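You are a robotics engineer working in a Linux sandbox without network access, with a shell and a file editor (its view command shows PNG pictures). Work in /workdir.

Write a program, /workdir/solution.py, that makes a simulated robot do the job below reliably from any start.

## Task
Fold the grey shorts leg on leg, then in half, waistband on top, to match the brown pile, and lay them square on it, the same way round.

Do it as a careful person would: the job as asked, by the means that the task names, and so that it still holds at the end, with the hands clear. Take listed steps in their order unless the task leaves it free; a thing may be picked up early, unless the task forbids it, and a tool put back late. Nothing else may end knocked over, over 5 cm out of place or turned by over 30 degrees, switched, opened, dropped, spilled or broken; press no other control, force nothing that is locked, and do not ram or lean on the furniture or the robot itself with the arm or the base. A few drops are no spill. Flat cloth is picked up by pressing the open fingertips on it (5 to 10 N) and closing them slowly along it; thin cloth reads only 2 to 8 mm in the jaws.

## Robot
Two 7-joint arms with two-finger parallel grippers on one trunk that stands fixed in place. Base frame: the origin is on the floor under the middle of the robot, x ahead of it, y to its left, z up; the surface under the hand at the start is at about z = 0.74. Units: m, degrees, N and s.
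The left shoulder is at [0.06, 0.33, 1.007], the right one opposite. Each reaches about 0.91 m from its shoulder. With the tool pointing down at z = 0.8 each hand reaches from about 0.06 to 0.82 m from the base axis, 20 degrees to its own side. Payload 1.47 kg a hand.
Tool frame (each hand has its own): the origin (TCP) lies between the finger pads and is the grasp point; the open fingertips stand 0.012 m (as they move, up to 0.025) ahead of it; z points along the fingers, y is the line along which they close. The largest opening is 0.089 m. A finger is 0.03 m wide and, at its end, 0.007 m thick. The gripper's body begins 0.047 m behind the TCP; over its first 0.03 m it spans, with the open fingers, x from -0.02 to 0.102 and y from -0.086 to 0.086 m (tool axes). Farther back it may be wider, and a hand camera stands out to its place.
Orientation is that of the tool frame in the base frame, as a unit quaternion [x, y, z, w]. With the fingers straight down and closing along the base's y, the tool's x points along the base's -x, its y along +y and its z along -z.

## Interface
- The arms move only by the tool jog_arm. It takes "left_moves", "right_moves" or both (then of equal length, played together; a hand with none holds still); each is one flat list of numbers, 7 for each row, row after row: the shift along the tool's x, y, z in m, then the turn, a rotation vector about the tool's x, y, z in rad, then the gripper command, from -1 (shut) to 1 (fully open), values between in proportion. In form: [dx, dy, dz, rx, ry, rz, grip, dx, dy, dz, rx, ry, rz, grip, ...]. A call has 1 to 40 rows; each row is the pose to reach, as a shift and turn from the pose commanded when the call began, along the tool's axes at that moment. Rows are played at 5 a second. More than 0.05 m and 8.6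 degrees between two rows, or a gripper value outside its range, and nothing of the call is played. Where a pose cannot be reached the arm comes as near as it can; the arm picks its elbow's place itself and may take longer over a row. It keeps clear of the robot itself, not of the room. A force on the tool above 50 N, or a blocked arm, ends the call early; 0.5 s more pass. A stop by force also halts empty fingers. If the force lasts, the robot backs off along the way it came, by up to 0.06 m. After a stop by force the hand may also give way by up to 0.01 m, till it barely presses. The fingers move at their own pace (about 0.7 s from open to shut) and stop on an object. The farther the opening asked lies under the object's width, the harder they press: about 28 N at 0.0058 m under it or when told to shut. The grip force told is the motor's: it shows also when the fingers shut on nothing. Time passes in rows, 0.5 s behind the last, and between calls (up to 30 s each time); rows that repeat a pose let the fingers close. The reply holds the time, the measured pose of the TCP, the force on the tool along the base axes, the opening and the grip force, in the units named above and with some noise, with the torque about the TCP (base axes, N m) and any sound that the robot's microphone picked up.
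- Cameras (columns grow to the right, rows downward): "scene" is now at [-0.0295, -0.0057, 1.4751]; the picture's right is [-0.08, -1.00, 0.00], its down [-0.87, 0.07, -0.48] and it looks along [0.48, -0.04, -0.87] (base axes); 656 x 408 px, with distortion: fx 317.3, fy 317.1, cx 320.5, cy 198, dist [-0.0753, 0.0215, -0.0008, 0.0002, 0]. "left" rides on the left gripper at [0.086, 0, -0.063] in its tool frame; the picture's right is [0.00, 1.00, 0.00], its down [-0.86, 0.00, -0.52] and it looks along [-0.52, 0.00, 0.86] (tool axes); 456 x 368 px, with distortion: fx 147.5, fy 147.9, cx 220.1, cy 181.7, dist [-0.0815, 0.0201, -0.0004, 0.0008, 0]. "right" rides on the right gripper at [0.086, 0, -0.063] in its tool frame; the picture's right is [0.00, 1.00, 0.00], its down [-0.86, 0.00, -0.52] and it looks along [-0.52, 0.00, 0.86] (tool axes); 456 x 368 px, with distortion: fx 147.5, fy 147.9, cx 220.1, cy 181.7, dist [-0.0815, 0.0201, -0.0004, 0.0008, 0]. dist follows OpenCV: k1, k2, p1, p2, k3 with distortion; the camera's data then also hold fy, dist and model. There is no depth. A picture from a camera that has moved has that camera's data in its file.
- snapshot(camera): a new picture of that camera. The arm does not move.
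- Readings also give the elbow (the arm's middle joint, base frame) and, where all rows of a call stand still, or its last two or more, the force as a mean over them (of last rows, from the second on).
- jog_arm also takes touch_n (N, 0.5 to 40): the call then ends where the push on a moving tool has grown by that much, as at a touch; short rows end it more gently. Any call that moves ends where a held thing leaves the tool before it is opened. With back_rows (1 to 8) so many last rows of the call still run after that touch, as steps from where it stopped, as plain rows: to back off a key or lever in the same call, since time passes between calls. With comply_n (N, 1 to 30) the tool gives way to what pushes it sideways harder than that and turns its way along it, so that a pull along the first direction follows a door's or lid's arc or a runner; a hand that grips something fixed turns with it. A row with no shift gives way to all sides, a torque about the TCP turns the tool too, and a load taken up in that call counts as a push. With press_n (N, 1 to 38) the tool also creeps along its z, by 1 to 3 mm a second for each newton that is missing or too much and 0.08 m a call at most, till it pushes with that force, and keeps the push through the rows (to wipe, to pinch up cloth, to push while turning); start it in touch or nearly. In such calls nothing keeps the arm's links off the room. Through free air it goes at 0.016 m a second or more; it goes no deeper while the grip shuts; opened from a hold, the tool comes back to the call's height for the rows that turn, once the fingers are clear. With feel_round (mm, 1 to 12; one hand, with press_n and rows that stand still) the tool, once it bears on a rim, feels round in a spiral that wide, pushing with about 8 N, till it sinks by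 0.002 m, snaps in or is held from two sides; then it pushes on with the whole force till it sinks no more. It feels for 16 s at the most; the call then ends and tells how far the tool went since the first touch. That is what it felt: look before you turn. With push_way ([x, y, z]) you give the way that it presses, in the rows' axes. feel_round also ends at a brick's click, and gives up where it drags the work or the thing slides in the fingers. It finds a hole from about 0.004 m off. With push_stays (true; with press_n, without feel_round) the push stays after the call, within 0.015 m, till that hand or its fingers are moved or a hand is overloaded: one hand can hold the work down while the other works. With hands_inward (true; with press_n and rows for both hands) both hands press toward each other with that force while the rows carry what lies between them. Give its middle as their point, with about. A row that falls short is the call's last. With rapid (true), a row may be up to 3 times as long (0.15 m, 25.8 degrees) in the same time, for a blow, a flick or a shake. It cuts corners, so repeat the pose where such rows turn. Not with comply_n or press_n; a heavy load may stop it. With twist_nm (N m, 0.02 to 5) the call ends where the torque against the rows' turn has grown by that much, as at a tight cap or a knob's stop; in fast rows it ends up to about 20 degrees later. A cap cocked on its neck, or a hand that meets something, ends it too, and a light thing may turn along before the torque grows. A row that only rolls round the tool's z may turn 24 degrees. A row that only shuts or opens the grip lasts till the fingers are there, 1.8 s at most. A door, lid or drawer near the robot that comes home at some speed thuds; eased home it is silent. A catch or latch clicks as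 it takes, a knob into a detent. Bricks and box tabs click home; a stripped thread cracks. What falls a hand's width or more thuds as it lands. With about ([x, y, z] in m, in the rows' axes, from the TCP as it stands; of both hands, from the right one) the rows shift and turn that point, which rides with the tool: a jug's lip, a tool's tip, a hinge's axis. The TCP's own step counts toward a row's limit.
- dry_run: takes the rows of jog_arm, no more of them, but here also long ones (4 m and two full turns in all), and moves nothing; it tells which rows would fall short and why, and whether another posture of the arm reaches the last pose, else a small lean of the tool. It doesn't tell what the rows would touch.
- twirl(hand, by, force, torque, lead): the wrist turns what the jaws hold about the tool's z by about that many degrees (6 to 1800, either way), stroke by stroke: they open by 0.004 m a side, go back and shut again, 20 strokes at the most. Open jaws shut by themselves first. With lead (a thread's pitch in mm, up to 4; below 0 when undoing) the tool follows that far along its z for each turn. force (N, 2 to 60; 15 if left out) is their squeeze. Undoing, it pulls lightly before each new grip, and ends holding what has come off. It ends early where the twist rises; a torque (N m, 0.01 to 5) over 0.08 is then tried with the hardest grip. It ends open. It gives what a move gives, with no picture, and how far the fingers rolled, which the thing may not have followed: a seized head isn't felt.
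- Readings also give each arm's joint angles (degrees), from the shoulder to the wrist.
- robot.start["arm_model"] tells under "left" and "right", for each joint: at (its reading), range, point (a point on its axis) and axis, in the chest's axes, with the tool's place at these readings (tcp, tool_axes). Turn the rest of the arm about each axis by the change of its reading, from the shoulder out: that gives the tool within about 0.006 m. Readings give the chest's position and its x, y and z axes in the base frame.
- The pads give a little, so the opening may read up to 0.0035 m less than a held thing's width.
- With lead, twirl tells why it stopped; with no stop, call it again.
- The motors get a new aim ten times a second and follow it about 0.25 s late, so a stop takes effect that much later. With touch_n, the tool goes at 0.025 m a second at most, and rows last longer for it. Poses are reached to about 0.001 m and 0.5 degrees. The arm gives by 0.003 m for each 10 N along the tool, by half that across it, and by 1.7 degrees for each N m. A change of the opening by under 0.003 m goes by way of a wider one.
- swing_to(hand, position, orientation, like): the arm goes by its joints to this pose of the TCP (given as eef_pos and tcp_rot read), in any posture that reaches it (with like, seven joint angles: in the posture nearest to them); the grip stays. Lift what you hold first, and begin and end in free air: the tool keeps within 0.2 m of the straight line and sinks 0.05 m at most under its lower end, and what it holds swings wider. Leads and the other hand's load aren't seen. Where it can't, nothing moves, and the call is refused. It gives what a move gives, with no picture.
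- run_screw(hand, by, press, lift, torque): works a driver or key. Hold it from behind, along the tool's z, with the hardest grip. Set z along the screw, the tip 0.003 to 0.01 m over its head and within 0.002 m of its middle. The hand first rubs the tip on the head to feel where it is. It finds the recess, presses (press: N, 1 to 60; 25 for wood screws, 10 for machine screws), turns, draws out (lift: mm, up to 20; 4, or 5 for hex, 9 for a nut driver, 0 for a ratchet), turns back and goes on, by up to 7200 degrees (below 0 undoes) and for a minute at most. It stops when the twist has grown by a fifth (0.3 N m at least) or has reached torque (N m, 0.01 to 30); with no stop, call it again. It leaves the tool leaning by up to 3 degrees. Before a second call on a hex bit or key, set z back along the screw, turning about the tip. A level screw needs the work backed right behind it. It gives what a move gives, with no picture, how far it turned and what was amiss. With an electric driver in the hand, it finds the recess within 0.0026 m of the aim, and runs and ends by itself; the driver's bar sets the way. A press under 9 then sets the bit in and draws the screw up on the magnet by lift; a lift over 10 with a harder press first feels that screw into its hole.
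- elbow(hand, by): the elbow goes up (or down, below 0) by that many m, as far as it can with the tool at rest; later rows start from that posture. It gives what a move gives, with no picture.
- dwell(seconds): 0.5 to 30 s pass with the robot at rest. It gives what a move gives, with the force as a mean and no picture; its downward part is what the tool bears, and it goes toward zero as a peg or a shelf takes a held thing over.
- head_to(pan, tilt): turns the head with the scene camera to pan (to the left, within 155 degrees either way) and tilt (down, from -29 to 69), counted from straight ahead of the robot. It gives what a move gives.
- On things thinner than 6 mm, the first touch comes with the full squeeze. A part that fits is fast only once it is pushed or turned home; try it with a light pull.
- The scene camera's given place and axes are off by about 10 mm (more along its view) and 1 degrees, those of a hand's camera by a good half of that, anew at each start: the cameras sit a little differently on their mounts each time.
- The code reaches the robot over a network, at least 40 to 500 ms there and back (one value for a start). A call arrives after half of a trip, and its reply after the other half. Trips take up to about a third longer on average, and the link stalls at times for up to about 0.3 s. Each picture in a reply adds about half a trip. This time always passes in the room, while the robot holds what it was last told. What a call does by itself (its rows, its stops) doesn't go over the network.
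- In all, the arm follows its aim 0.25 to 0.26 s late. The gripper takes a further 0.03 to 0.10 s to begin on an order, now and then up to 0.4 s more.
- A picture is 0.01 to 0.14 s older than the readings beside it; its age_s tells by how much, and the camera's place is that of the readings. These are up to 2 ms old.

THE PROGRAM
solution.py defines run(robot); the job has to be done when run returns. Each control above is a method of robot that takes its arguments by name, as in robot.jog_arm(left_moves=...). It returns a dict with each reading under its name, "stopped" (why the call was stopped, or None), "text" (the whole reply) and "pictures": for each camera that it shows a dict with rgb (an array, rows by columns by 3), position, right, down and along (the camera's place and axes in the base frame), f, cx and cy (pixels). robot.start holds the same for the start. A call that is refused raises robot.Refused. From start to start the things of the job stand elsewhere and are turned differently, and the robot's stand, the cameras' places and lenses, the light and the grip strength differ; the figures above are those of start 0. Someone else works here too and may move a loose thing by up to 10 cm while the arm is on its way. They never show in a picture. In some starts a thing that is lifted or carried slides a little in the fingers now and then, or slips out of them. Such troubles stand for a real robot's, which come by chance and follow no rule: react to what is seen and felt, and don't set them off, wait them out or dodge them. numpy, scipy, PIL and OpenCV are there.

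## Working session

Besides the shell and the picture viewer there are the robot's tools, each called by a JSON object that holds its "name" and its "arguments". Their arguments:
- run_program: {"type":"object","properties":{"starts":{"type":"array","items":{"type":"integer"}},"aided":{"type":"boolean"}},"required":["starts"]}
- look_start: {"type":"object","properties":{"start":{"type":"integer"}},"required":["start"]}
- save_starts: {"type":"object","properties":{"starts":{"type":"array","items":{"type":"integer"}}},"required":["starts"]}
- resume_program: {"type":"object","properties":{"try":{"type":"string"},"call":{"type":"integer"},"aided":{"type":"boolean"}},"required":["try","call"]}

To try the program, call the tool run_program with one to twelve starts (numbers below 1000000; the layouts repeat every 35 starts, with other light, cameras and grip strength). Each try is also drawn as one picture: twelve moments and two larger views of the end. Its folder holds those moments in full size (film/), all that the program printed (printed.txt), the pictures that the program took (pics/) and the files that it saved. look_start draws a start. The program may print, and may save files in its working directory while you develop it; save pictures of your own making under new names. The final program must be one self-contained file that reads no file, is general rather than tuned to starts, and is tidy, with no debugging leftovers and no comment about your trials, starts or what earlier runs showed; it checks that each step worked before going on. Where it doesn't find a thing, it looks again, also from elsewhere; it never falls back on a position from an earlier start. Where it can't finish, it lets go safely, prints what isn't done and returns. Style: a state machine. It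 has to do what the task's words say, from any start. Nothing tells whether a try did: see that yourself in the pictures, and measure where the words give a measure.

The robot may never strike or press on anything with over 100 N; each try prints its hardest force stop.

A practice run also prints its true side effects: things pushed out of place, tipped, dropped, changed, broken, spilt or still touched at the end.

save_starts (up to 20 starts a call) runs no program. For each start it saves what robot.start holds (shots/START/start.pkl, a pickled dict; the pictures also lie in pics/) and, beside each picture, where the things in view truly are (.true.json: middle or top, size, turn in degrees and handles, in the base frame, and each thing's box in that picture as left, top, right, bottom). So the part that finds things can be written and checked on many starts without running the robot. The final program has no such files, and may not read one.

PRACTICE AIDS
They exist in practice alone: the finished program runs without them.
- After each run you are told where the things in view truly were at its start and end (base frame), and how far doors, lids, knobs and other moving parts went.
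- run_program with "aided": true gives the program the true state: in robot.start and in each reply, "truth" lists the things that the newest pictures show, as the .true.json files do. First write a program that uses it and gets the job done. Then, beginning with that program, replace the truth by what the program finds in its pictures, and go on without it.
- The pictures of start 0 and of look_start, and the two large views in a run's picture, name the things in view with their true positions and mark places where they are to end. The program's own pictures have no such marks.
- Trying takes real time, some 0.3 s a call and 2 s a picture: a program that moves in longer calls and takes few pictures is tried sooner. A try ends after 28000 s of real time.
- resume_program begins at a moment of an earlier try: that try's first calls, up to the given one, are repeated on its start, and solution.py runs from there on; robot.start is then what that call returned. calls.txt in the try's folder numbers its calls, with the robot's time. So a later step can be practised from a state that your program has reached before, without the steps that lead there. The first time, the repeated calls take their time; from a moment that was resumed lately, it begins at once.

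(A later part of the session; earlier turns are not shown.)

```bash
cd /workdir; ls; ls runs; wc -l dev/p_*.py; cat dev/p_head.py dev/p_motion.py
```

```text
dev
out
pics
runs
shots
solution.py
start0
002_start1
004_start4
005_start4
006_start4
007_start4
008_start4
009_start4
010_start25
010_start28
   51 dev/p_debug.py
   50 dev/p_head.py
  254 dev/p_job.py
  173 dev/p_motion.py
  327 dev/p_vision.py
  855 total
"""Fold the grey shorts leg on leg, then in half, and lay them on the brown pile."""
from dataclasses import dataclass

import cv2
import numpy as np
from scipy.ndimage import distance_transform_edt, gaussian_filter, map_coordinates
from scipy.optimize import least_squares
from scipy.spatial.transform import Rotation as Rot

HANDS = ("left", "right")
FULL_OPENING = 0.089
TIP = 0.025             # shut fingertips, ahead of the TCP
WRIST_BACK = 0.247      # wrist, behind the TCP along the tool
WRIST_ASIDE = 0.076     # wrist, off the tool's axis
WRIST_REACH = 0.641     # wrist, from the shoulder with the arm all but straight
DOWN = Rot.from_quat([0, 1, 0, 0])


def unit(v):
    return np.asarray(v, float) / np.linalg.norm(v)


def heading(v):
    return float(np.degrees(np.arctan2(v[1], v[0])))


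def wrap(degrees):
    return (degrees + 180) % 360 - 180


@dataclass
class Frame:
    """A frame on the table: u points to the waistband, v to the left of that."""
    origin: np.ndarray
    yaw: float

    @property
    def axes(self):
        c, s = np.cos(np.radians(self.yaw)), np.sin(np.radians(self.yaw))
        return np.array([[c, s], [-s, c]])

    def at(self, u, v, z):
        return np.append(self.origin + np.array([u, v]) @ self.axes, z)

    def local(self, points):
        return (np.asarray(points)[..., :2] - self.origin) @ self.axes.T

    def world(self, points):
        return self.origin + np.asarray(points) @ self.axes


# ---------------------------------------------------------------- moving

class Trouble(Exception):
    """A step did not work."""


class LostHold(Trouble):
    """The cloth has left the fingers of these hands."""

    def __init__(self, hands):
        super().__init__("the cloth slipped from the " + " and the ".join(hands) + " hand")
        self.hands = hands


@dataclass
class Pose:
    tip: np.ndarray     # of the shut fingers
    rot: Rot

    @property
    def tcp(self):
        return self.tip - self.rot.apply([0, 0, TIP])

    def shifted(self, by):
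        return Pose(self.tip + by, self.rot)

    def toward(self, other, share):
        turn = Rot.from_rotvec((self.rot.inv() * other.rot).as_rotvec() * share)
        return Pose(self.tip + (other.tip - self.tip) * share, self.rot * turn)


def leaning(lean, toward):
    """Direction of fingers that lean from straight down toward a heading."""
    lean, toward = np.radians([lean, toward])
    return np.array([np.sin(lean) * np.cos(toward), np.sin(lean) * np.sin(toward), -np.cos(lean)])


def facing(camera, direction):
    """Tool orientation: fingers down with the camera toward a heading, then tipped into the direction."""
    axis = np.cross([0, 0, -1], direction)
    tip_over = Rot.from_rotvec(axis / max(np.linalg.norm(axis), 1e-9) * np.arccos(np.clip(-direction[2], -1, 1)))
    return tip_over * Rot.from_euler("z", camera + 180, degrees=True) * DOWN


def grip_command(opening):
    return float(np.clip(2 * opening / FULL_OPENING - 1, -1, 1))


def tip_lag(opening):
    """How far the open fingertips stand behind the shut ones."""
    return 0.013 * (opening / FULL_OPENING) ** 2.5


class Arms:
    def __init__(self, robot):
        self.robot, self.reading, self.model = robot, robot.start, robot.start["arm_model"]
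        self.opening = {h: self.reading[h + "_opening"] for h in HANDS}
        self.shoulder = {h: np.add(self.reading["chest position"], self.model[h]["point"][0]) for h in HANDS}
        self.holding = set()

    def pose(self, hand):
        rot = Rot.from_quat(self.reading[hand + "_tcp_rot"])
        return Pose(self.reading[hand + "_eef_pos"] + rot.apply([0, 0, TIP]), rot)

    def has_cloth(self, hand):
        return self.reading[hand + "_opening"] > 0.0012

    # reach

    def stretch(self, hand, tip, direction):
        """By how much the arm is too short for this pose (below 0: to spare)."""
        wrist = tip - direction * (TIP + WRIST_BACK) - self.shoulder[hand]
        along = wrist @ direction
        return np.hypot(along, np.linalg.norm(wrist - along * direction) - WRIST_ASIDE) - WRIST_REACH

    def farthest_direction(self, hand, tip):
        line = tip - self.shoulder[hand]
        rise = np.degrees(np.arcsin(unit(line)[2]))
        return leaning(90 + rise - np.degrees(np.arctan(WRIST_ASIDE / (TIP + WRIST_BACK))), heading(line))

    def shortfall(self, hand, tip):
        return self.stretch(hand, tip, self.farthest_direction(hand, tip))

    def aim(self, hand, tip, camera, lean=0.0, toward=0.0):
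        """The pose asked for, leaned away from the shoulder as far as the reach requires."""
        tip = tip - unit(tip - self.shoulder[hand]) * max(self.shortfall(hand, tip), 0)
        wanted, farthest = leaning(lean, toward), self.farthest_direction(hand, tip)
        for share in np.linspace(0, 1, 101):
            direction = unit(wanted + (farthest - wanted) * share)
            if self.stretch(hand, tip, direction) < -0.012 * (1 - share):
                break
        return Pose(tip, facing(camera, direction))

    def level_jaws(self, hand, tip, camera):
        """A pose within reach that has both fingertips at the same height, as near upright as can be."""
        options = [(lean, turn) for lean in range(-20, 51, 2) for turn in range(-45, 46, 5)]
        for lean, turn in sorted(options, key=lambda o: abs(o[0]) + 0.7 * abs(o[1])):
            direction = leaning(lean, camera + turn)
            if self.stretch(hand, tip, direction) < -0.003:
                return Pose(tip, facing(camera + turn, direction))
        raise Trouble(f"the cloth is out of the {hand} hand's reach")

    # motion

    def play(self, rows, **options):
        """Run rows of (pose, opening), one list for each hand that moves."""
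        count = len(next(iter(rows.values())))
        for first in range(0, count, 40):
            moves = {}
            for hand, part in rows.items():
                now, numbers = self.pose(hand), []
                for pose, opening in part[first:first + 40]:
                    numbers += [*now.rot.inv().apply(pose.tcp - now.tcp), *(now.rot.inv() * pose.rot).as_rotvec(), grip_command(opening)]
                    self.opening[hand] = opening
                moves[hand + "_moves"] = [float(n) for n in numbers]
            self.reading = self.robot.jog_arm(**moves, **options)
            lost = [h for h in HANDS if h in self.holding and not self.has_cloth(h)]
            if lost:
                self.holding -= set(lost)
                raise LostHold(lost)
            if self.reading["stopped"]:
                if "touch_n" in options:
                    return
                raise Trouble(self.reading["stopped"])

    def move(self, ways, speed=0.2, opening=None, rest=0, **options):
        """Take each hand through its poses (as many for one as for the other), easing in and out."""
        ways = {h: [self.pose(h)] + (way if isinstance(way, list) else [way]) for h, way in ways.items()}
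        legs = np.max([[max(np.linalg.norm(b.tcp - a.tcp) / (speed / 5), (a.rot.inv() * b.rot).magnitude() / np.radians(7.5), 1e-3)
                        for a, b in zip(way, way[1:])] for way in ways.values()], 0)
        marks = np.append(0, np.cumsum(legs))
        pace = np.ones(int(np.ceil(marks[-1])) + 1)
        pace[[0, -1]] = 0.5
        places = np.interp(np.cumsum(pace) / pace.sum() * marks[-1], marks, np.arange(len(marks)))
        places = np.append(places, [places[-1]] * rest)
        index = np.minimum(places.astype(int), len(legs) - 1)
        self.play({h: [(way[i].toward(way[i + 1], place - i), self.opening[h] if opening is None or h in self.holding else opening)
                       for i, place in zip(index, places)] for h, way in ways.items()}, **options)

    def swing(self, hand, pose):
        """Go to a pose in free air with the elbow up and the wrist in the middle of its range."""
        try:
            self.reading = self.robot.swing_to(hand=hand, position=pose.tcp.tolist(), orientation=pose.rot.as_quat().tolist(),
                                               like=[10.0, 0.0, 0.0, 90.0, 0.0, 90.0, 0.0])
        except self.robot.Refused:
            self.move({hand: pose})

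    def touch(self, hands, lowest, force=3):
        """Lower the hands together till one of them feels what is under it."""
        drop = min(self.pose(h).tip[2] for h in hands) - lowest
        self.move({h: self.pose(h).shifted([0, 0, -drop]) for h in hands}, speed=0.05, touch_n=force)
        if not self.reading["stopped"]:
            raise Trouble("there is nothing under the fingers")

    def pinch(self, drifts, force=7):
        """Press the open fingertips on the cloth and shut them slowly, each hand drifting by its vector meanwhile."""
        rows = {}
        for hand, drift in drifts.items():
            pose, start = self.pose(hand), self.opening[hand]
            rows[hand] = [(pose, start)] * 4 + [(pose.shifted(drift * share), start * (1 - share)) for share in np.linspace(0.1, 1, 10)]
            rows[hand].append(rows[hand][-1])
        down = self.pose(next(iter(drifts))).rot.inv().apply([0, 0, -1])
        self.play(rows, press_n=force, **({"push_way": down.tolist()} if down[2] < 0.99 else {}))
        empty = [h for h in drifts if not self.has_cloth(h)]
        self.holding |= set(drifts) - set(empty)
        if empty:
            raise Trouble("the pinch caught no cloth")

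    def let_go(self, hands, opening=0.035):
        self.holding -= set(hands)
        self.play({h: [(self.pose(h), opening)] * 2 for h in hands})
```

```bash
cd /workdir; cat dev/p_job.py dev/p_debug.py dev/build.sh
```

```text
# ---------------------------------------------------------------- the job

BITE = 0.038            # cloth gathered at a corner
END_INSET = 0.022       # of the fingers' middle from the hem and from the waist
RIDGE = 0.06            # cloth gathered along the cross fold
SIDE_INSET = 0.022      # of the fingers' middle from the cross fold's ends
LOOP = 0.01             # length that the cross fold takes up


class Job:
    """Each state is a method that returns the next one; None ends the job."""

    def __init__(self, robot):
        self.robot, self.arms = robot, Arms(robot)
        self.table_z = 0.74
        self.mounts = {name: np.zeros(6) for name in ("scene",) + HANDS}
        self.table = self.open = self.half = self.pile = None
        self.done = False

    def run(self):
        state, troubles = self.prepare, 0
        while state:
            print(state.__name__)
            try:
                state = state()
            except (Trouble, self.robot.Refused) as trouble:
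                print("  trouble:", trouble)
                troubles += 1
                self.withdraw()
                state = self.survey if troubles < 4 else None
        print("done" if self.done else "not done")

    # looking

    def view(self, camera, z=None, picture=None, reading=None):
        picture = picture or self.robot.snapshot(camera=camera)["pictures"][camera]
        spheres = robot_spheres(reading or self.arms.reading, self.arms.model)
        return TopView(remounted(picture, self.mounts[camera]), spheres, self.table_z + 0.005 if z is None else z)

    def parking(self, hand):
        return Pose(np.array([0.52, 0.27 if hand == "left" else -0.27, 1.08]), facing(0, leaning(0, 0)))

    def park(self):
        self.arms.move({h: self.parking(h) for h in HANDS}, opening=FULL_OPENING)

    def withdraw(self):
        """Let go and lift both hands clear."""
        arms = self.arms
        if arms.holding:
            arms.let_go(list(arms.holding))
        arms.move({h: arms.aim(h, arms.pose(h).tip + [0, 0, 0.08], heading(arms.pose(h).rot.apply([1, 0, 0]))) for h in HANDS})

    def look_down(self, place, yaw, z):
        """Picture from the right hand's camera, straight above a place."""
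        rot = facing(yaw, leaning(11, yaw))
        eye = np.append(place, z + 0.38)
        self.arms.move({"right": Pose(eye + rot.apply([-0.086, 0, 0.063 + TIP]), rot)}, opening=FULL_OPENING, rest=1)
        return self.view("right", z)

    # states

    def prepare(self):
        """Take up the looking posture and find out how the cameras sit."""
        start = self.robot.start
        moments = [{name: self.view(name, picture=start["pictures"][name], reading=start) for name in self.mounts}]
        self.arms.reading = self.robot.head_to(pan=-8, tilt=58)
        for hand in HANDS:
            self.arms.swing(hand, self.parking(hand))
        moments.append({name: self.view(name) for name in self.mounts})
        self.mounts = calibrate(moments)
        self.table = self.view("scene", self.table_z).table()
        return self.survey

    def survey(self):
        """See how the shorts lie and go on from there."""
        self.park()
        view = self.view("scene")
        outline = outline_of(view.grey & self.table)
        self.pile_outline = outline_of(view.brown & self.table)
        shorts = find_open_shorts(outline)
        if shorts:
            self.open = shorts
            return self.take_hem
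        self.half = self.open and find_half_shorts(outline, self.open)
        if self.half:
            return self.measure_pile
        print("  the shorts are neither open nor folded leg on leg")
        return None

    def take_corner(self, hand, corner, inward):
        """Gather the side edge next to a corner; inward is +1 at the hem and -1 at the waist."""
        arms, frame = self.arms, self.open.frame
        u = frame.local(corner)[0] + inward * END_INSET
        local = frame.local(self.open.outline)
        edge = local[np.abs(local[:, 0] - u) < 0.004, 1].max()
        opening = BITE + 0.012
        pose = arms.level_jaws(hand, frame.at(u, edge - BITE + opening / 2, self.table_z + 0.015), frame.yaw)
        over = arms.aim(hand, pose.tip + [0, 0, 0.09], frame.yaw)
        arms.move({hand: [over.shifted([0, 0, 0.06]), over]}, opening=opening)
        arms.move({hand: pose.shifted([0, 0, 0.015])}, speed=0.15)
        view = self.view(hand)
        near = np.linalg.norm(GRID - corner, axis=-1) < 0.12
        view.seen &= near
        if view.changed(view.grey & self.table, self.open.outline):
            raise Trouble("the shorts have been moved")
        arms.touch([hand], self.table_z - 0.02)
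        touched = arms.pose(hand).tip[2] + tip_lag(opening)
        across = pose.rot.apply([0, 1, 0])
        arms.pinch({hand: -across * np.sign(across[:2] @ frame.axes[1]) * (opening - 0.006) / 2})
        return touched

    def take_hem(self):
        """The right hand takes the left leg's outer hem corner and leans out of the left arm's way."""
        arms, frame = self.arms, self.open.frame
        arms.move({"left": arms.aim("left", np.array([0.38, 0.66, 1.05]), 0),
                   "right": arms.aim("right", np.append(frame.origin + [0.06, 0], self.table_z + 0.2), frame.yaw)})
        self.take_corner("right", self.open.hem["left"], 1)
        u, v = frame.local(arms.pose("right").tip)
        arms.move({"right": arms.aim("right", frame.at(u, v - 0.004, self.table_z + 0.035), frame.yaw, 40, frame.yaw + 90)}, speed=0.1)
        return self.take_waist

    def take_waist(self):
        arms = self.arms
        arms.move({"left": arms.aim("left", np.append(self.open.waist["left"] + [-0.1, 0.2], 1.03), self.open.frame.yaw)})
        self.take_corner("left", self.open.waist["left"], -1)
        return self.fold_legs

    def fold_legs(self):
        """Carry both corners over in an arc and lay them on the other leg's."""
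        arms, shorts, frame = self.arms, self.open, self.open.frame
        ways = {}
        for hand, corner, inward, short in (("right", shorts.hem["right"], 1, 0.022), ("left", shorts.waist["right"], -1, 0.008)):
            start = frame.local(arms.pose(hand).tip)
            end = frame.local(corner) + [inward * (END_INSET + 0.003), BITE + short]
            ways[hand] = []
            for share in np.linspace(0.1, 1, 10):
                u, v = start + (end - start) * (1 - np.cos(np.pi * share)) / 2
                z = self.table_z + 0.015 + 0.012 * share + 0.8 * start[1] * np.sin(np.pi * share)
                if hand == "right":
                    ways[hand].append(arms.aim(hand, frame.at(u, v, z), frame.yaw, 40 - 8 * share, frame.yaw + 90))
                else:
                    ways[hand].append(arms.aim(hand, frame.at(u, v, z), frame.yaw - 15 * share))
        arms.move(ways, speed=0.15)
        arms.let_go(HANDS)
        outward = -frame.axes[1]
        arms.move({"left": arms.aim("left", arms.pose("left").tip + [0, 0, 0.09], frame.yaw - 15),
                   "right": arms.pose("right").shifted([*(0.04 * outward), 0.09])}, speed=0.12)
        arms.move({"left": self.parking("left")})
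        return self.smooth

    def smooth(self):
        """Brush the top leg's outer edge outward, so that it does not stay turned back."""
        arms, frame = self.arms, self.open.frame
        local = frame.local(self.open.outline)
        length = frame.local(self.open.waist["right"])[0]
        z = self.table_z + 0.0135
        way = []
        for u in (0.5 * length, 0.24 * length, 0.74 * length, 0.04 * length, 0.95 * length):
            edge = local[np.abs(local[:, 0] - u) < 0.004, 1].min()
            stroke = [arms.aim("right", frame.at(u, edge + inset, z), frame.yaw) for inset in (0.11, 0.05, 0.0)]
            stroke = [p.shifted([0, 0, 0.015 * abs(p.rot.apply([1, 0, 0])[2])]) for p in stroke]
            arms.move({"right": [stroke[0].shifted([0, 0, 0.04]), stroke[0]]}, opening=0)
            arms.move({"right": stroke[1:] + [stroke[-1].shifted([0, 0, 0.045])]}, speed=0.08)
        return self.survey

    def measure_pile(self):
        """Feel how high the pile is and see from above how it lies."""
        arms = self.arms
        if self.pile_outline is None:
            raise Trouble("the pile is not in view")
        middle = self.pile_outline.mean(0)
        arms.move({"right": [arms.aim("right", np.append(middle, self.table_z + z), 0) for z in (0.25, 0.07)]}, opening=0)
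        arms.touch(["right"], self.table_z, force=2)
        self.pile_z = arms.pose("right").tip[2]
        view = self.look_down(middle, 0, self.pile_z - 0.004)
        outline = outline_of(view.brown & self.table)
        self.pile = find_packet(outline) if view.whole(outline) else None
        if not self.pile:
            raise Trouble("the pile is not in view")
        return self.take_middle

    def take_middle(self):
        """Pinch both ends of the line for the cross fold."""
        arms, half, frame = self.arms, self.half, self.half.frame
        self.top_length = (half.length / 2 + self.pile.length) / 2
        u = -self.top_length - LOOP
        left, right = half.edges(u)
        places = {"left": left - SIDE_INSET, "right": right + SIDE_INSET}
        poses = {h: arms.level_jaws(h, frame.at(u, places[h], self.table_z + 0.03), frame.yaw - 90) for h in HANDS}
        arms.move({h: [poses[h].shifted([0, 0, 0.13]), poses[h]] for h in HANDS}, opening=RIDGE)
        view = self.view("scene")
        if view.changed(view.grey & self.table, half.outline):
            raise Trouble("the shorts have been moved")
        arms.touch(HANDS, self.table_z - 0.02)
        arms.pinch({h: np.zeros(3) for h in HANDS})
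        local = frame.local(half.outline)
        middle = (local[:, 1].max() + local[:, 1].min()) / 2
        self.grips = {h: places[h] - middle for h in HANDS}
        return self.lift

    def holding_poses(self, frame, u, z, lean):
        """Both hands on the cross fold, at this u of the frame; moved to the left as far as the left arm's reach requires."""
        aside = next((s for s in np.arange(0, 0.15, 0.002) if self.arms.shortfall("left", frame.at(u, self.grips["left"] + s, z)) <= 0), 0.15)
        return {h: self.arms.aim(h, frame.at(u, self.grips[h] + aside, z), frame.yaw - 90, lean, frame.yaw) for h in HANDS}

    def lift(self):
        """Raise the fold line, so that waist and legs hang together."""
        arms = self.arms
        z = self.pile_z + self.top_length + 0.05
        arms.move({h: arms.aim(h, np.append(arms.pose(h).tip[:2], z), self.half.frame.yaw - 90) for h in HANDS}, speed=0.12)
        view = self.view("scene")
        return self.carry

    def carry(self):
        arms, pile = self.arms, self.pile
        goal = self.holding_poses(pile.frame, self.top_length / 2 - 0.025, self.pile_z + self.top_length + 0.05, 30)
        ways = {}
        for hand in HANDS:
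            start = arms.pose(hand)
            ways[hand] = [arms.aim(hand, start.tip + (goal[hand].tip - start.tip) * share,
                                   self.half.frame.yaw - 90 + wrap(pile.frame.yaw - self.half.frame.yaw) * share, 30 * share, pile.frame.yaw)
                          for share in np.linspace(0.1, 1, 10)]
        arms.move(ways, speed=0.15, rest=3)
        view = self.view("scene", self.pile_z - 0.004)
        return self.lay

    def lay(self):
        """Set the waistband down at the pile's far edge and draw the fold down to its near edge."""
        arms, pile, length = self.arms, self.pile, self.top_length
        far, near = length / 2 - 0.025, -length / 2 + 0.012
        steps = [self.holding_poses(pile.frame, far + (near - far) * share, self.pile_z + 0.02 + (length - 0.015) * (1 - share), 30 + 20 * share)
                 for share in np.linspace(0, 1, 11)]
        arms.move({h: [step[h] for step in steps] for h in HANDS}, speed=0.1)
        arms.let_go(HANDS)
        arms.move({h: arms.pose(h).shifted(arms.pose(h).rot.apply([0, 0, -0.07]) + [0, 0, 0.02]) for h in HANDS}, speed=0.12)
        arms.move({"left": arms.aim("left", np.array([0.42, 0.0, 1.0]), -60), "right": arms.pose("right").shifted([0.05, 0, 0.12])})
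        return self.inspect

    def inspect(self):
        pile = self.pile
        view = self.look_down(pile.frame.origin, pile.frame.yaw, self.pile_z + 0.008)
        packet = find_packet(outline_of(view.grey & self.table))
        if packet:
            offset, turn = pile.frame.local(packet.frame.origin), wrap(packet.frame.yaw - pile.frame.yaw)
            print(f"  {packet.length:.3f} x {packet.width:.3f} m on a pile of {pile.length:.3f} x {pile.width:.3f} m, "
                  f"{offset[0] * 1000:.0f} mm along, {offset[1] * 1000:.0f} mm across, turned by {turn:.0f} degrees")
            self.done = np.linalg.norm(offset) < 0.03 and abs(turn) < 10
        self.park()
        return None


def run(robot):
    Job(robot).run()

# ======== development wrapper ========
import pickle, time, traceback
np.set_printoptions(precision=3,suppress=True,linewidth=200)
class Spy:
    def __init__(s,r): s._r=r; s.start=r.start; s.Refused=r.Refused; s.n=0; s.log=[]; s.t0=time.time()
    def __getattr__(s,k):
        f=getattr(s._r,k)
        def g(**a):
            o=f(**a); s.n+=1
            if 'left_eef_pos' in o:
                s.log.append((s.n,k,{x:y for x,y in o.items() if x not in('pictures','text')}))
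                st=o['stopped']; st='' if not st else ('touch' if 'as much as was asked' in st else 'STOP '+st)
                extra=[l for l in o['text'].split('\n') if not l.startswith(('t:','left_','right_','chest','head','left joints','right joints')) and 'as much as was asked' not in l and l.strip()]
                print(f"   [{s.n}] {k} t={o['t']} "+' | '.join(f"{h[0].upper()} {np.array(o[h+'_eef_pos'])} o={o[h+'_opening']*1000:.1f}/{o[h+'_finger_force']:.0f} F={np.round(o[h+'_contact_force'],0)}" for h in HANDS if h+'_moves' in a or k!='jog_arm'),st,*extra)
            else:
                s.log.append((s.n,k,a))
                print(f"   [{s.n}] {k} {a}")
                t=o.get('truth')
                if t and a.get('camera')=='scene':
                    for x in (t['things'] if isinstance(t,dict) else t):
                        if 'grey' in x['name']: print('       truth',x['centre'],'own',x['own_corners'],'neck',x['neck'],'top',x['top_z'],'open',x['lies_open'])
            return o
        return g
def dump(job,spy):
    d={k:v for k,v in job.__dict__.items() if k not in('robot','arms')}
    def plain(v):
        if isinstance(v,Rot): return ('Rot',v.as_quat())
        if hasattr(v,'__dataclass_fields__'): return ('DC',type(v).__name__,{k:plain(x) for k,x in v.__dict__.items()})
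        if isinstance(v,dict): return {k:plain(x) for k,x in v.items()}
        if isinstance(v,TopView) or callable(v): return None
        return v
    return {'job':plain(d),'holding':set(job.arms.holding),'opening':dict(job.arms.opening),'n':spy.n}
def run(robot):
    spy=Spy(robot); job=Job(spy); states=[]
    for name in [n for n in dir(Job) if n in STATES]:
        def wrapf(f,name=name):
            def g():
                states.append((name,dump(job,spy))); r=f()
                if name=='survey':
                    if job.open: print('    open',job.open.frame,job.open.landmarks.round(3).tolist())
                    if job.half: print('    half',job.half.frame,job.half.length)
                if name=='measure_pile': print('    pile',job.pile.frame,job.pile.length,job.pile.width,job.pile_z)
                return r
            g.__name__=name; return g
        setattr(job,name,wrapf(getattr(job,name)))
    try: job.run()
    finally:
        pickle.dump({'log':spy.log,'states':states,'model':robot.start['arm_model'],'start':{k:v for k,v in robot.start.items() if k!='pictures'}},open('log.pkl','wb'))
        print('real time',time.time()-spy.t0)
STATES='prepare survey take_hem take_waist fold_legs smooth measure_pile take_middle lift carry lay inspect'.split()
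#!/bin/bash
cd /workdir; cat dev/p_head.py dev/p_vision.py dev/p_motion.py dev/p_job.py > dev/clean.py
if [ "$1" == clean ]; then cp dev/clean.py solution.py; else cat dev/clean.py dev/p_debug.py $1 > solution.py; fi
python3 -c "import runpy; runpy.run_path('solution.py')" && echo built; date
```

```bash
cd /workdir; cat dev/p_vision.py
```

```text
# ---------------------------------------------------------------- seeing

CELL = 0.002
GRID_X = np.arange(0.10, 1.10, CELL)
GRID_Y = np.arange(-1.00, 0.76, CELL)
GRID = np.stack(np.meshgrid(GRID_X, GRID_Y, indexing="ij"), -1)


def project(picture, points):
    """Pixels of base-frame points, and whether they lie in the picture."""
    rays = (points - picture["position"]) @ np.array([picture[k] for k in ("right", "down", "along")]).T
    depth = np.maximum(rays[..., 2], 1e-3)
    x, y = np.clip(rays[..., 0] / depth, -4, 4), np.clip(rays[..., 1] / depth, -4, 4)
    k1, k2, p1, p2, k3 = picture["dist"]
    r2 = x * x + y * y
    scale = 1 + r2 * (k1 + r2 * (k2 + r2 * k3))
    col = picture["cx"] + picture["f"] * (x * scale + 2 * p1 * x * y + p2 * (r2 + 2 * x * x))
    row = picture["cy"] + picture["fy"] * (y * scale + 2 * p2 * x * y + p1 * (r2 + 2 * y * y))
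    height, width = picture["rgb"].shape[:2]
    return col, row, (rays[..., 2] > 0.01) & (col > 1) & (col < width - 2) & (row > 1) & (row < height - 2)


def robot_spheres(reading, model):
    """Both arms as rows of x, y, z, radius."""
    spheres = []
    chest, chest_axes = np.array(reading["chest position"]), np.array(reading["chest axes"])
    for hand in HANDS:
        turn, shift, joints = Rot.identity(), np.zeros(3), []
        arm = model[hand]
        for point, axis, zero, angle in zip(arm["point"], arm["axis"], arm["at"], reading[hand + "_joint angles"]):
            joints.append(chest + (turn.apply(point) + shift) @ chest_axes)
            step = Rot.from_rotvec(unit(axis) * np.radians(angle - zero))
            shift, turn = shift + turn.apply(point - step.apply(point)), turn * step
        chain = [joints[0] - [0, 0, 0.27], joints[0], joints[2], joints[3], joints[4], joints[6]]
        for a, b, radius in zip(chain, chain[1:], (0.09, 0.10, 0.09, 0.09, 0.075)):
            spheres += [[*p, radius] for p in np.linspace(a, b, 6)]
        half = reading[hand + "_opening"] / 2
        parts = [(0, 0, -0.17, 0.055), (0.086, 0, -0.07, 0.03), (0.05, 0, -0.11, 0.025)]
        for side in (-1, 1):
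            parts += [(0, side * 0.025, z, 0.052) for z in (-0.08, -0.11, -0.14)]
            parts += [(0, side * (half + 0.004), z, 0.019) for z in (0.013, -0.002)]
            parts += [(0, side * (half + out), z, 0.023) for out, z in ((0.01, -0.02), (0.02, -0.04), (0.03, -0.06))]
        parts = np.array(parts)
        places = Rot.from_quat(reading[hand + "_tcp_rot"]).apply(parts[:, :3]) + reading[hand + "_eef_pos"]
        spheres += np.c_[places, parts[:, 3]].tolist()
    return np.array(spheres)


def disc(radius):
    size = 2 * int(round(radius / CELL)) + 1
    return cv2.getStructuringElement(cv2.MORPH_ELLIPSE, (size, size))


def grown(mask, radius):
    return cv2.dilate(mask.astype(np.uint8), disc(radius)) > 0


def cleaned(mask, radius):
    return cv2.morphologyEx(mask.astype(np.uint8), cv2.MORPH_OPEN, disc(radius)) > 0


def cells(points):
    """Grid rows and columns of table points."""
    index = np.round((np.asarray(points)[..., :2] - GRID[0, 0]) / CELL).astype(int)
    return np.clip(index[..., 0], 0, len(GRID_X) - 1), np.clip(index[..., 1], 0, len(GRID_Y) - 1)


def painted(outline):
    mask = np.zeros(GRID.shape[:2], np.uint8)
    return cv2.fillPoly(mask, [np.stack(cells(outline)[::-1], -1).astype(np.int32)], 1) > 0


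def area(mask):
    return float(np.count_nonzero(mask)) * CELL ** 2


def outline_of(mask):
    """Outline of the mask's largest part as table points; None if it is empty."""
    contours, _ = cv2.findContours(mask.astype(np.uint8), cv2.RETR_EXTERNAL, cv2.CHAIN_APPROX_NONE)
    if not contours:
        return None
    contour = max(contours, key=cv2.contourArea)[:, 0]
    return GRID[contour[:, 1], contour[:, 0]]


class TopView:
    """A picture laid onto a level plane, sorted into wood, grey cloth and brown cloth."""

    def __init__(self, picture, spheres, z):
        self.picture, self.z = picture, z
        points = np.dstack([GRID, np.full(GRID.shape[:2], z)])
        col, row, inside = project(picture, points)
        self.seen = inside & ~self._hidden(points, picture["position"], spheres)
        rgb = cv2.remap(picture["rgb"].astype(np.float32), col.astype(np.float32), row.astype(np.float32), cv2.INTER_LINEAR)
        red, green, blue = np.log(cv2.GaussianBlur(rgb, (0, 0), 0.8) + 1).transpose(2, 0, 1)
        self.light = green
        warm = self.seen & (green - blue > 0.13) & (red > green)
        if area(warm) < 0.004:
            self.wood = self.grey = self.brown = np.zeros_like(warm)
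            return
        bright = warm & (green >= np.percentile(green[warm], 60))
        redness = red - green - np.median((red - green)[bright])
        yellowness = green - blue - np.median((green - blue)[bright])
        warmth = redness + yellowness
        self.wood = cleaned(warm & (np.abs(redness) < 0.045) & (np.abs(yellowness) < 0.08), 0.004)
        shade = green - self._spread(green, self.wood)
        self.grey = cleaned(self.seen & (warmth < -0.19) & (warmth > -0.62) & (shade > -1.5), 0.004)
        self.brown = cleaned(self.seen & (warmth > -0.08) & (shade - 3 * redness < -0.55), 0.008)

    @staticmethod
    def _hidden(points, eye, spheres):
        rays = points[::4, ::4] - eye
        lengths = np.linalg.norm(rays, axis=-1)
        hidden = np.zeros(lengths.shape, bool)
        for sphere in spheres:
            centre, radius = sphere[:3] - eye, sphere[3]
            if centre @ centre > radius ** 2:
                along = rays @ centre / lengths
                hidden |= (along > 0) & (along < lengths + radius) & (centre @ centre - along ** 2 < radius ** 2)
        return cv2.resize(hidden.astype(np.uint8), points.shape[1::-1], interpolation=cv2.INTER_NEAREST) > 0

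    @staticmethod
    def _spread(values, where):
        """The values in a region, smoothed and carried on over its gaps."""
        size = values.shape[::-1]
        small = (size[0] // 8, size[1] // 8)
        total = cv2.GaussianBlur(cv2.resize(values * where, small, interpolation=cv2.INTER_AREA), (0, 0), 5)
        weight = cv2.GaussianBlur(cv2.resize(where.astype(np.float32), small, interpolation=cv2.INTER_AREA), (0, 0), 5)
        mean = np.median(values[where]) if where.any() else values.mean()
        return cv2.resize((total + 1e-3 * mean) / (weight + 1e-3), size)

    def table(self):
        """The table top: the rectangle round the wood."""
        count, labels, stats, _ = cv2.connectedComponentsWithStats(self.wood.astype(np.uint8))
        large = [k for k in range(1, count) if stats[k, cv2.CC_STAT_AREA] * CELL ** 2 > 0.01]
        if not large:
            return np.zeros_like(self.seen)
        box = cv2.boxPoints(cv2.minAreaRect(GRID[np.isin(labels, large)].astype(np.float32)))
        return ~grown(~painted(box), 0.008)

    def changed(self, mask, outline, margin=0.006):
        """Whether the mask departs from the outline by more than a thin rim, where it can be seen."""
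        expected = painted(outline)
        return area(cleaned((mask ^ expected) & self.seen & grown(expected, 0.05), margin)) > 0.0012

    def whole(self, outline):
        """Whether the outline is in full view, and so is the thing's real edge."""
        return outline is not None and grown(~self.seen, 0.006)[cells(outline)].mean() < 0.01


def extreme(points, u, v):
    """The point that lies farthest in the direction (u, v)."""
    score = points @ unit([u, v])
    return points[score > score.max() - 0.0012].mean(0)


def deepest_notch(outline):
    """The outline's deepest dent: its bottom, its depth, and the two ends of its mouth."""
    hull = np.sort(cv2.convexHull(outline.astype(np.float32), returnPoints=False)[:, 0])
    best = (outline[0], 0.0, outline[0], outline[0])
    for a, b in zip(hull, np.roll(hull, -1)):
        span = np.roll(outline, -a, 0)[:(b - a) % len(outline)]
        chord = outline[b] - outline[a]
        if len(span) > 2 and chord.any():
            depth = np.abs((span - outline[a]) @ unit([-chord[1], chord[0]]))
            if depth.max() > best[1]:
                best = (span[depth > depth.max() - 0.002].mean(0), float(depth.max()), outline[a], outline[b])
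    return best


@dataclass
class OpenShorts:
    frame: Frame            # origin at the middle of the hem line
    outline: np.ndarray     # this and the corners are in the base frame
    hem: dict
    waist: dict
    crotch: np.ndarray

    @property
    def landmarks(self):
        return np.array([self.hem["left"], self.hem["right"], self.waist["left"], self.waist["right"], self.crotch])


def find_open_shorts(outline):
    """The corners of shorts that lie open with this outline; None if it is no such shape."""
    if outline is None or cv2.contourArea(outline.astype(np.float32)) < 0.1:
        return None
    crotch, depth, a, b = deepest_notch(outline)
    frame = Frame((a + b) / 2, heading(b - a) + 90)
    if frame.local(crotch)[0] < 0:
        frame.yaw += 180
    local = frame.local(outline)
    hem = {h: frame.world(extreme(local, -1, side)) for h, side in zip(HANDS, (1, -1))}
    waist = {h: frame.world(extreme(local, 1, 0.7 * side)) for h, side in zip(HANDS, (1, -1))}
    across = hem["left"] - hem["right"] + 0.5 * (waist["left"] - waist["right"])
    frame = Frame((hem["left"] + hem["right"]) / 2, wrap(heading(across) - 90))
    skew = frame.local(waist["left"]) - frame.local(waist["right"]) * [1, -1]
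    if depth < 0.08 or np.linalg.norm(skew) > 0.05 or abs(frame.local(crotch)[1]) > 0.04:
        return None
    return OpenShorts(frame, outline, hem, waist, crotch)


@dataclass
class Packet:
    """Shorts folded twice; the frame's origin is the middle of their bounding rectangle."""
    frame: Frame
    outline: np.ndarray
    length: float
    width: float


def fit_edge(local, axis, sign, span):
    """Line through one side of an outline, as slope and offset along the given axis."""
    other = local[:, 1 - axis]
    part = local[(other > span[0]) & (other < span[1]) & (sign * local[:, axis] > 0)]
    return np.polyfit(part[:, 1 - axis], part[:, axis], 1) if len(part) > 10 else None


def find_packet(outline):
    """Pose of folded shorts. The notch beside the waistband tells which way round they lie."""
    if outline is None or not 0.035 < cv2.contourArea(outline.astype(np.float32)) < 0.13:
        return None
    centre, _, angle = cv2.minAreaRect(outline.astype(np.float32))
    options = [Frame(np.array(centre), wrap(angle + 90 * k)) for k in range(4)]
    frame = min(options, key=lambda f: (f.local(outline) @ [1, -1]).max())
    for _ in range(3):
        local = frame.local(outline)
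        (near, right), (far, left) = local.min(0), local.max(0)
        fold = fit_edge(local, 0, -1, (0.6 * right, 0.8 * left))
        seam = fit_edge(local, 1, 1, (0.8 * near, 0.8 * far))
        if fold is None or seam is None:
            return None
        turn = np.degrees(np.arctan(seam[0]) - np.arctan(fold[0])) / 2
        frame = Frame(frame.world([(near + far) / 2, (left + right) / 2]), frame.yaw + turn)
    low, high = np.percentile(frame.local(outline), [2, 98], axis=0)
    return Packet(Frame(frame.world((low + high) / 2), frame.yaw), outline, *(high - low))


def remounted(picture, mount):
    """The picture with its camera shifted and turned on its mount."""
    axes = np.array([picture[k] for k in ("right", "down", "along")])
    right, down, along = Rot.from_rotvec(mount[3:]).as_matrix().T @ axes
    return {**picture, "position": picture["position"] + mount[:3] @ axes, "right": right, "down": down, "along": along}


def reprojected(points, seen_by, placed_by, z):
    """Where points come to lie on the plane when the camera that saw them is taken to stand otherwise."""
    before, after = (np.array([p[k] for k in ("right", "down", "along")]) for p in (seen_by, placed_by))
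    rays = (points - seen_by["position"]) @ before.T @ after
    return placed_by["position"] + rays * ((z - placed_by["position"][2]) / rays[:, 2:])


def calibrate(moments):
    """How the three cameras sit on their mounts, from the shorts' edge seen by all at the same moments."""
    pairs = []
    for views in moments:
        scene = views["scene"]
        outline = outline_of(scene.grey & scene.table())
        if outline is None:
            continue
        shorts = painted(outline)
        field = (distance_transform_edt(~shorts) - distance_transform_edt(shorts)) * CELL
        for hand in HANDS:
            view = views[hand]
            count, labels = cv2.connectedComponents(view.grey.astype(np.uint8))
            grey = np.isin(labels, [k for k in range(1, count) if area((labels == k) & shorts) > 0.005])
            edge = (grey & grown(~grey, CELL)) & ~grown(~view.seen, 0.01) & ~grown(~scene.seen, 0.035)
            edge &= (np.abs(field) < 0.05) & (np.linalg.norm(GRID - view.picture["position"][:2], axis=-1) < 0.5)
            points = np.c_[GRID[edge], np.full(edge.sum(), view.z)][::4]
            if len(points) > 20:
                pairs.append((hand, view, scene, points, gaussian_filter(field, 1.5)))
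    names = ("scene",) + HANDS
    spread = np.concatenate([np.array([0.008, 0.008, 0.012, 0.015, 0.015, 0.015]) * k for k in (1, 0.55, 0.55)])

    def misfit(x):
        mounts, parts = dict(zip(names, (x * spread).reshape(3, 6))), [x / 2]
        for hand, view, scene, points, field in pairs:
            true = reprojected(points, view.picture, remounted(view.picture, mounts[hand]), view.z)
            drawn = reprojected(true, remounted(scene.picture, mounts["scene"]), scene.picture, scene.z)
            parts.append(map_coordinates(field, ((drawn[:, :2] - GRID[0, 0]) / CELL).T, order=1, mode="nearest") / 0.004)
        return np.concatenate(parts)

    rough = least_squares(misfit, np.zeros(18), loss="soft_l1", max_nfev=30).x
    fine = least_squares(misfit, rough, loss="cauchy", max_nfev=30).x
    return dict(zip(names, (fine * spread).reshape(3, 6)))


@dataclass
class HalfShorts:
    """Shorts folded leg on leg; the frame's origin is where the fold meets the waist."""
    frame: Frame
    outline: np.ndarray
    length: float

    def edges(self, u):
        """v of the left and of the right edge at this u."""
        local = self.frame.local(self.outline)
        near = local[np.abs(local[:, 0] - u) < 0.012, 1]
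        middle = (near.max() + near.min()) / 2
        return float(np.median(near[near > middle])), float(np.median(near[near < middle]))


def find_half_shorts(outline, open_shorts):
    """Pose of shorts folded leg on leg; None unless the outline is that of their right half."""
    if outline is None:
        return None
    open_local = open_shorts.frame.local(open_shorts.outline)
    full_length = np.ptp(open_local[:, 0])
    frame = Frame(outline.mean(0), open_shorts.frame.yaw)
    for _ in range(3):
        local = frame.local(outline)
        far = local[:, 0].max()
        seam = fit_edge(local, 1, 1, (far - 0.55 * full_length, far - 0.03))
        if seam is None:
            return None
        frame = Frame(frame.origin, frame.yaw + np.degrees(np.arctan(seam[0])))
    local, left = frame.local(outline), seam[1]
    middle = local[(local[:, 1] < left - 0.04) & (local[:, 1] > left - 0.14), 0]
    if not (middle > 0).any() or not (middle < 0).any():
        return None
    far, near = np.median(middle[middle > 0]), np.median(middle[middle < 0])
    half = HalfShorts(Frame(frame.world([far, left]), frame.yaw), outline, far - near)
    right_half = open_local[open_local[:, 1] < 0] - [np.median(open_local[(np.abs(open_local[:, 1]) < 0.12) & (open_local[:, 0] > 0.8 * full_length), 0]), 0.004]
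    expected = painted(cv2.convexHull(half.frame.world(right_half).astype(np.float32))[:, 0])
    return half if area(cleaned(expected ^ painted(outline), 0.018)) < 0.002 else None
```

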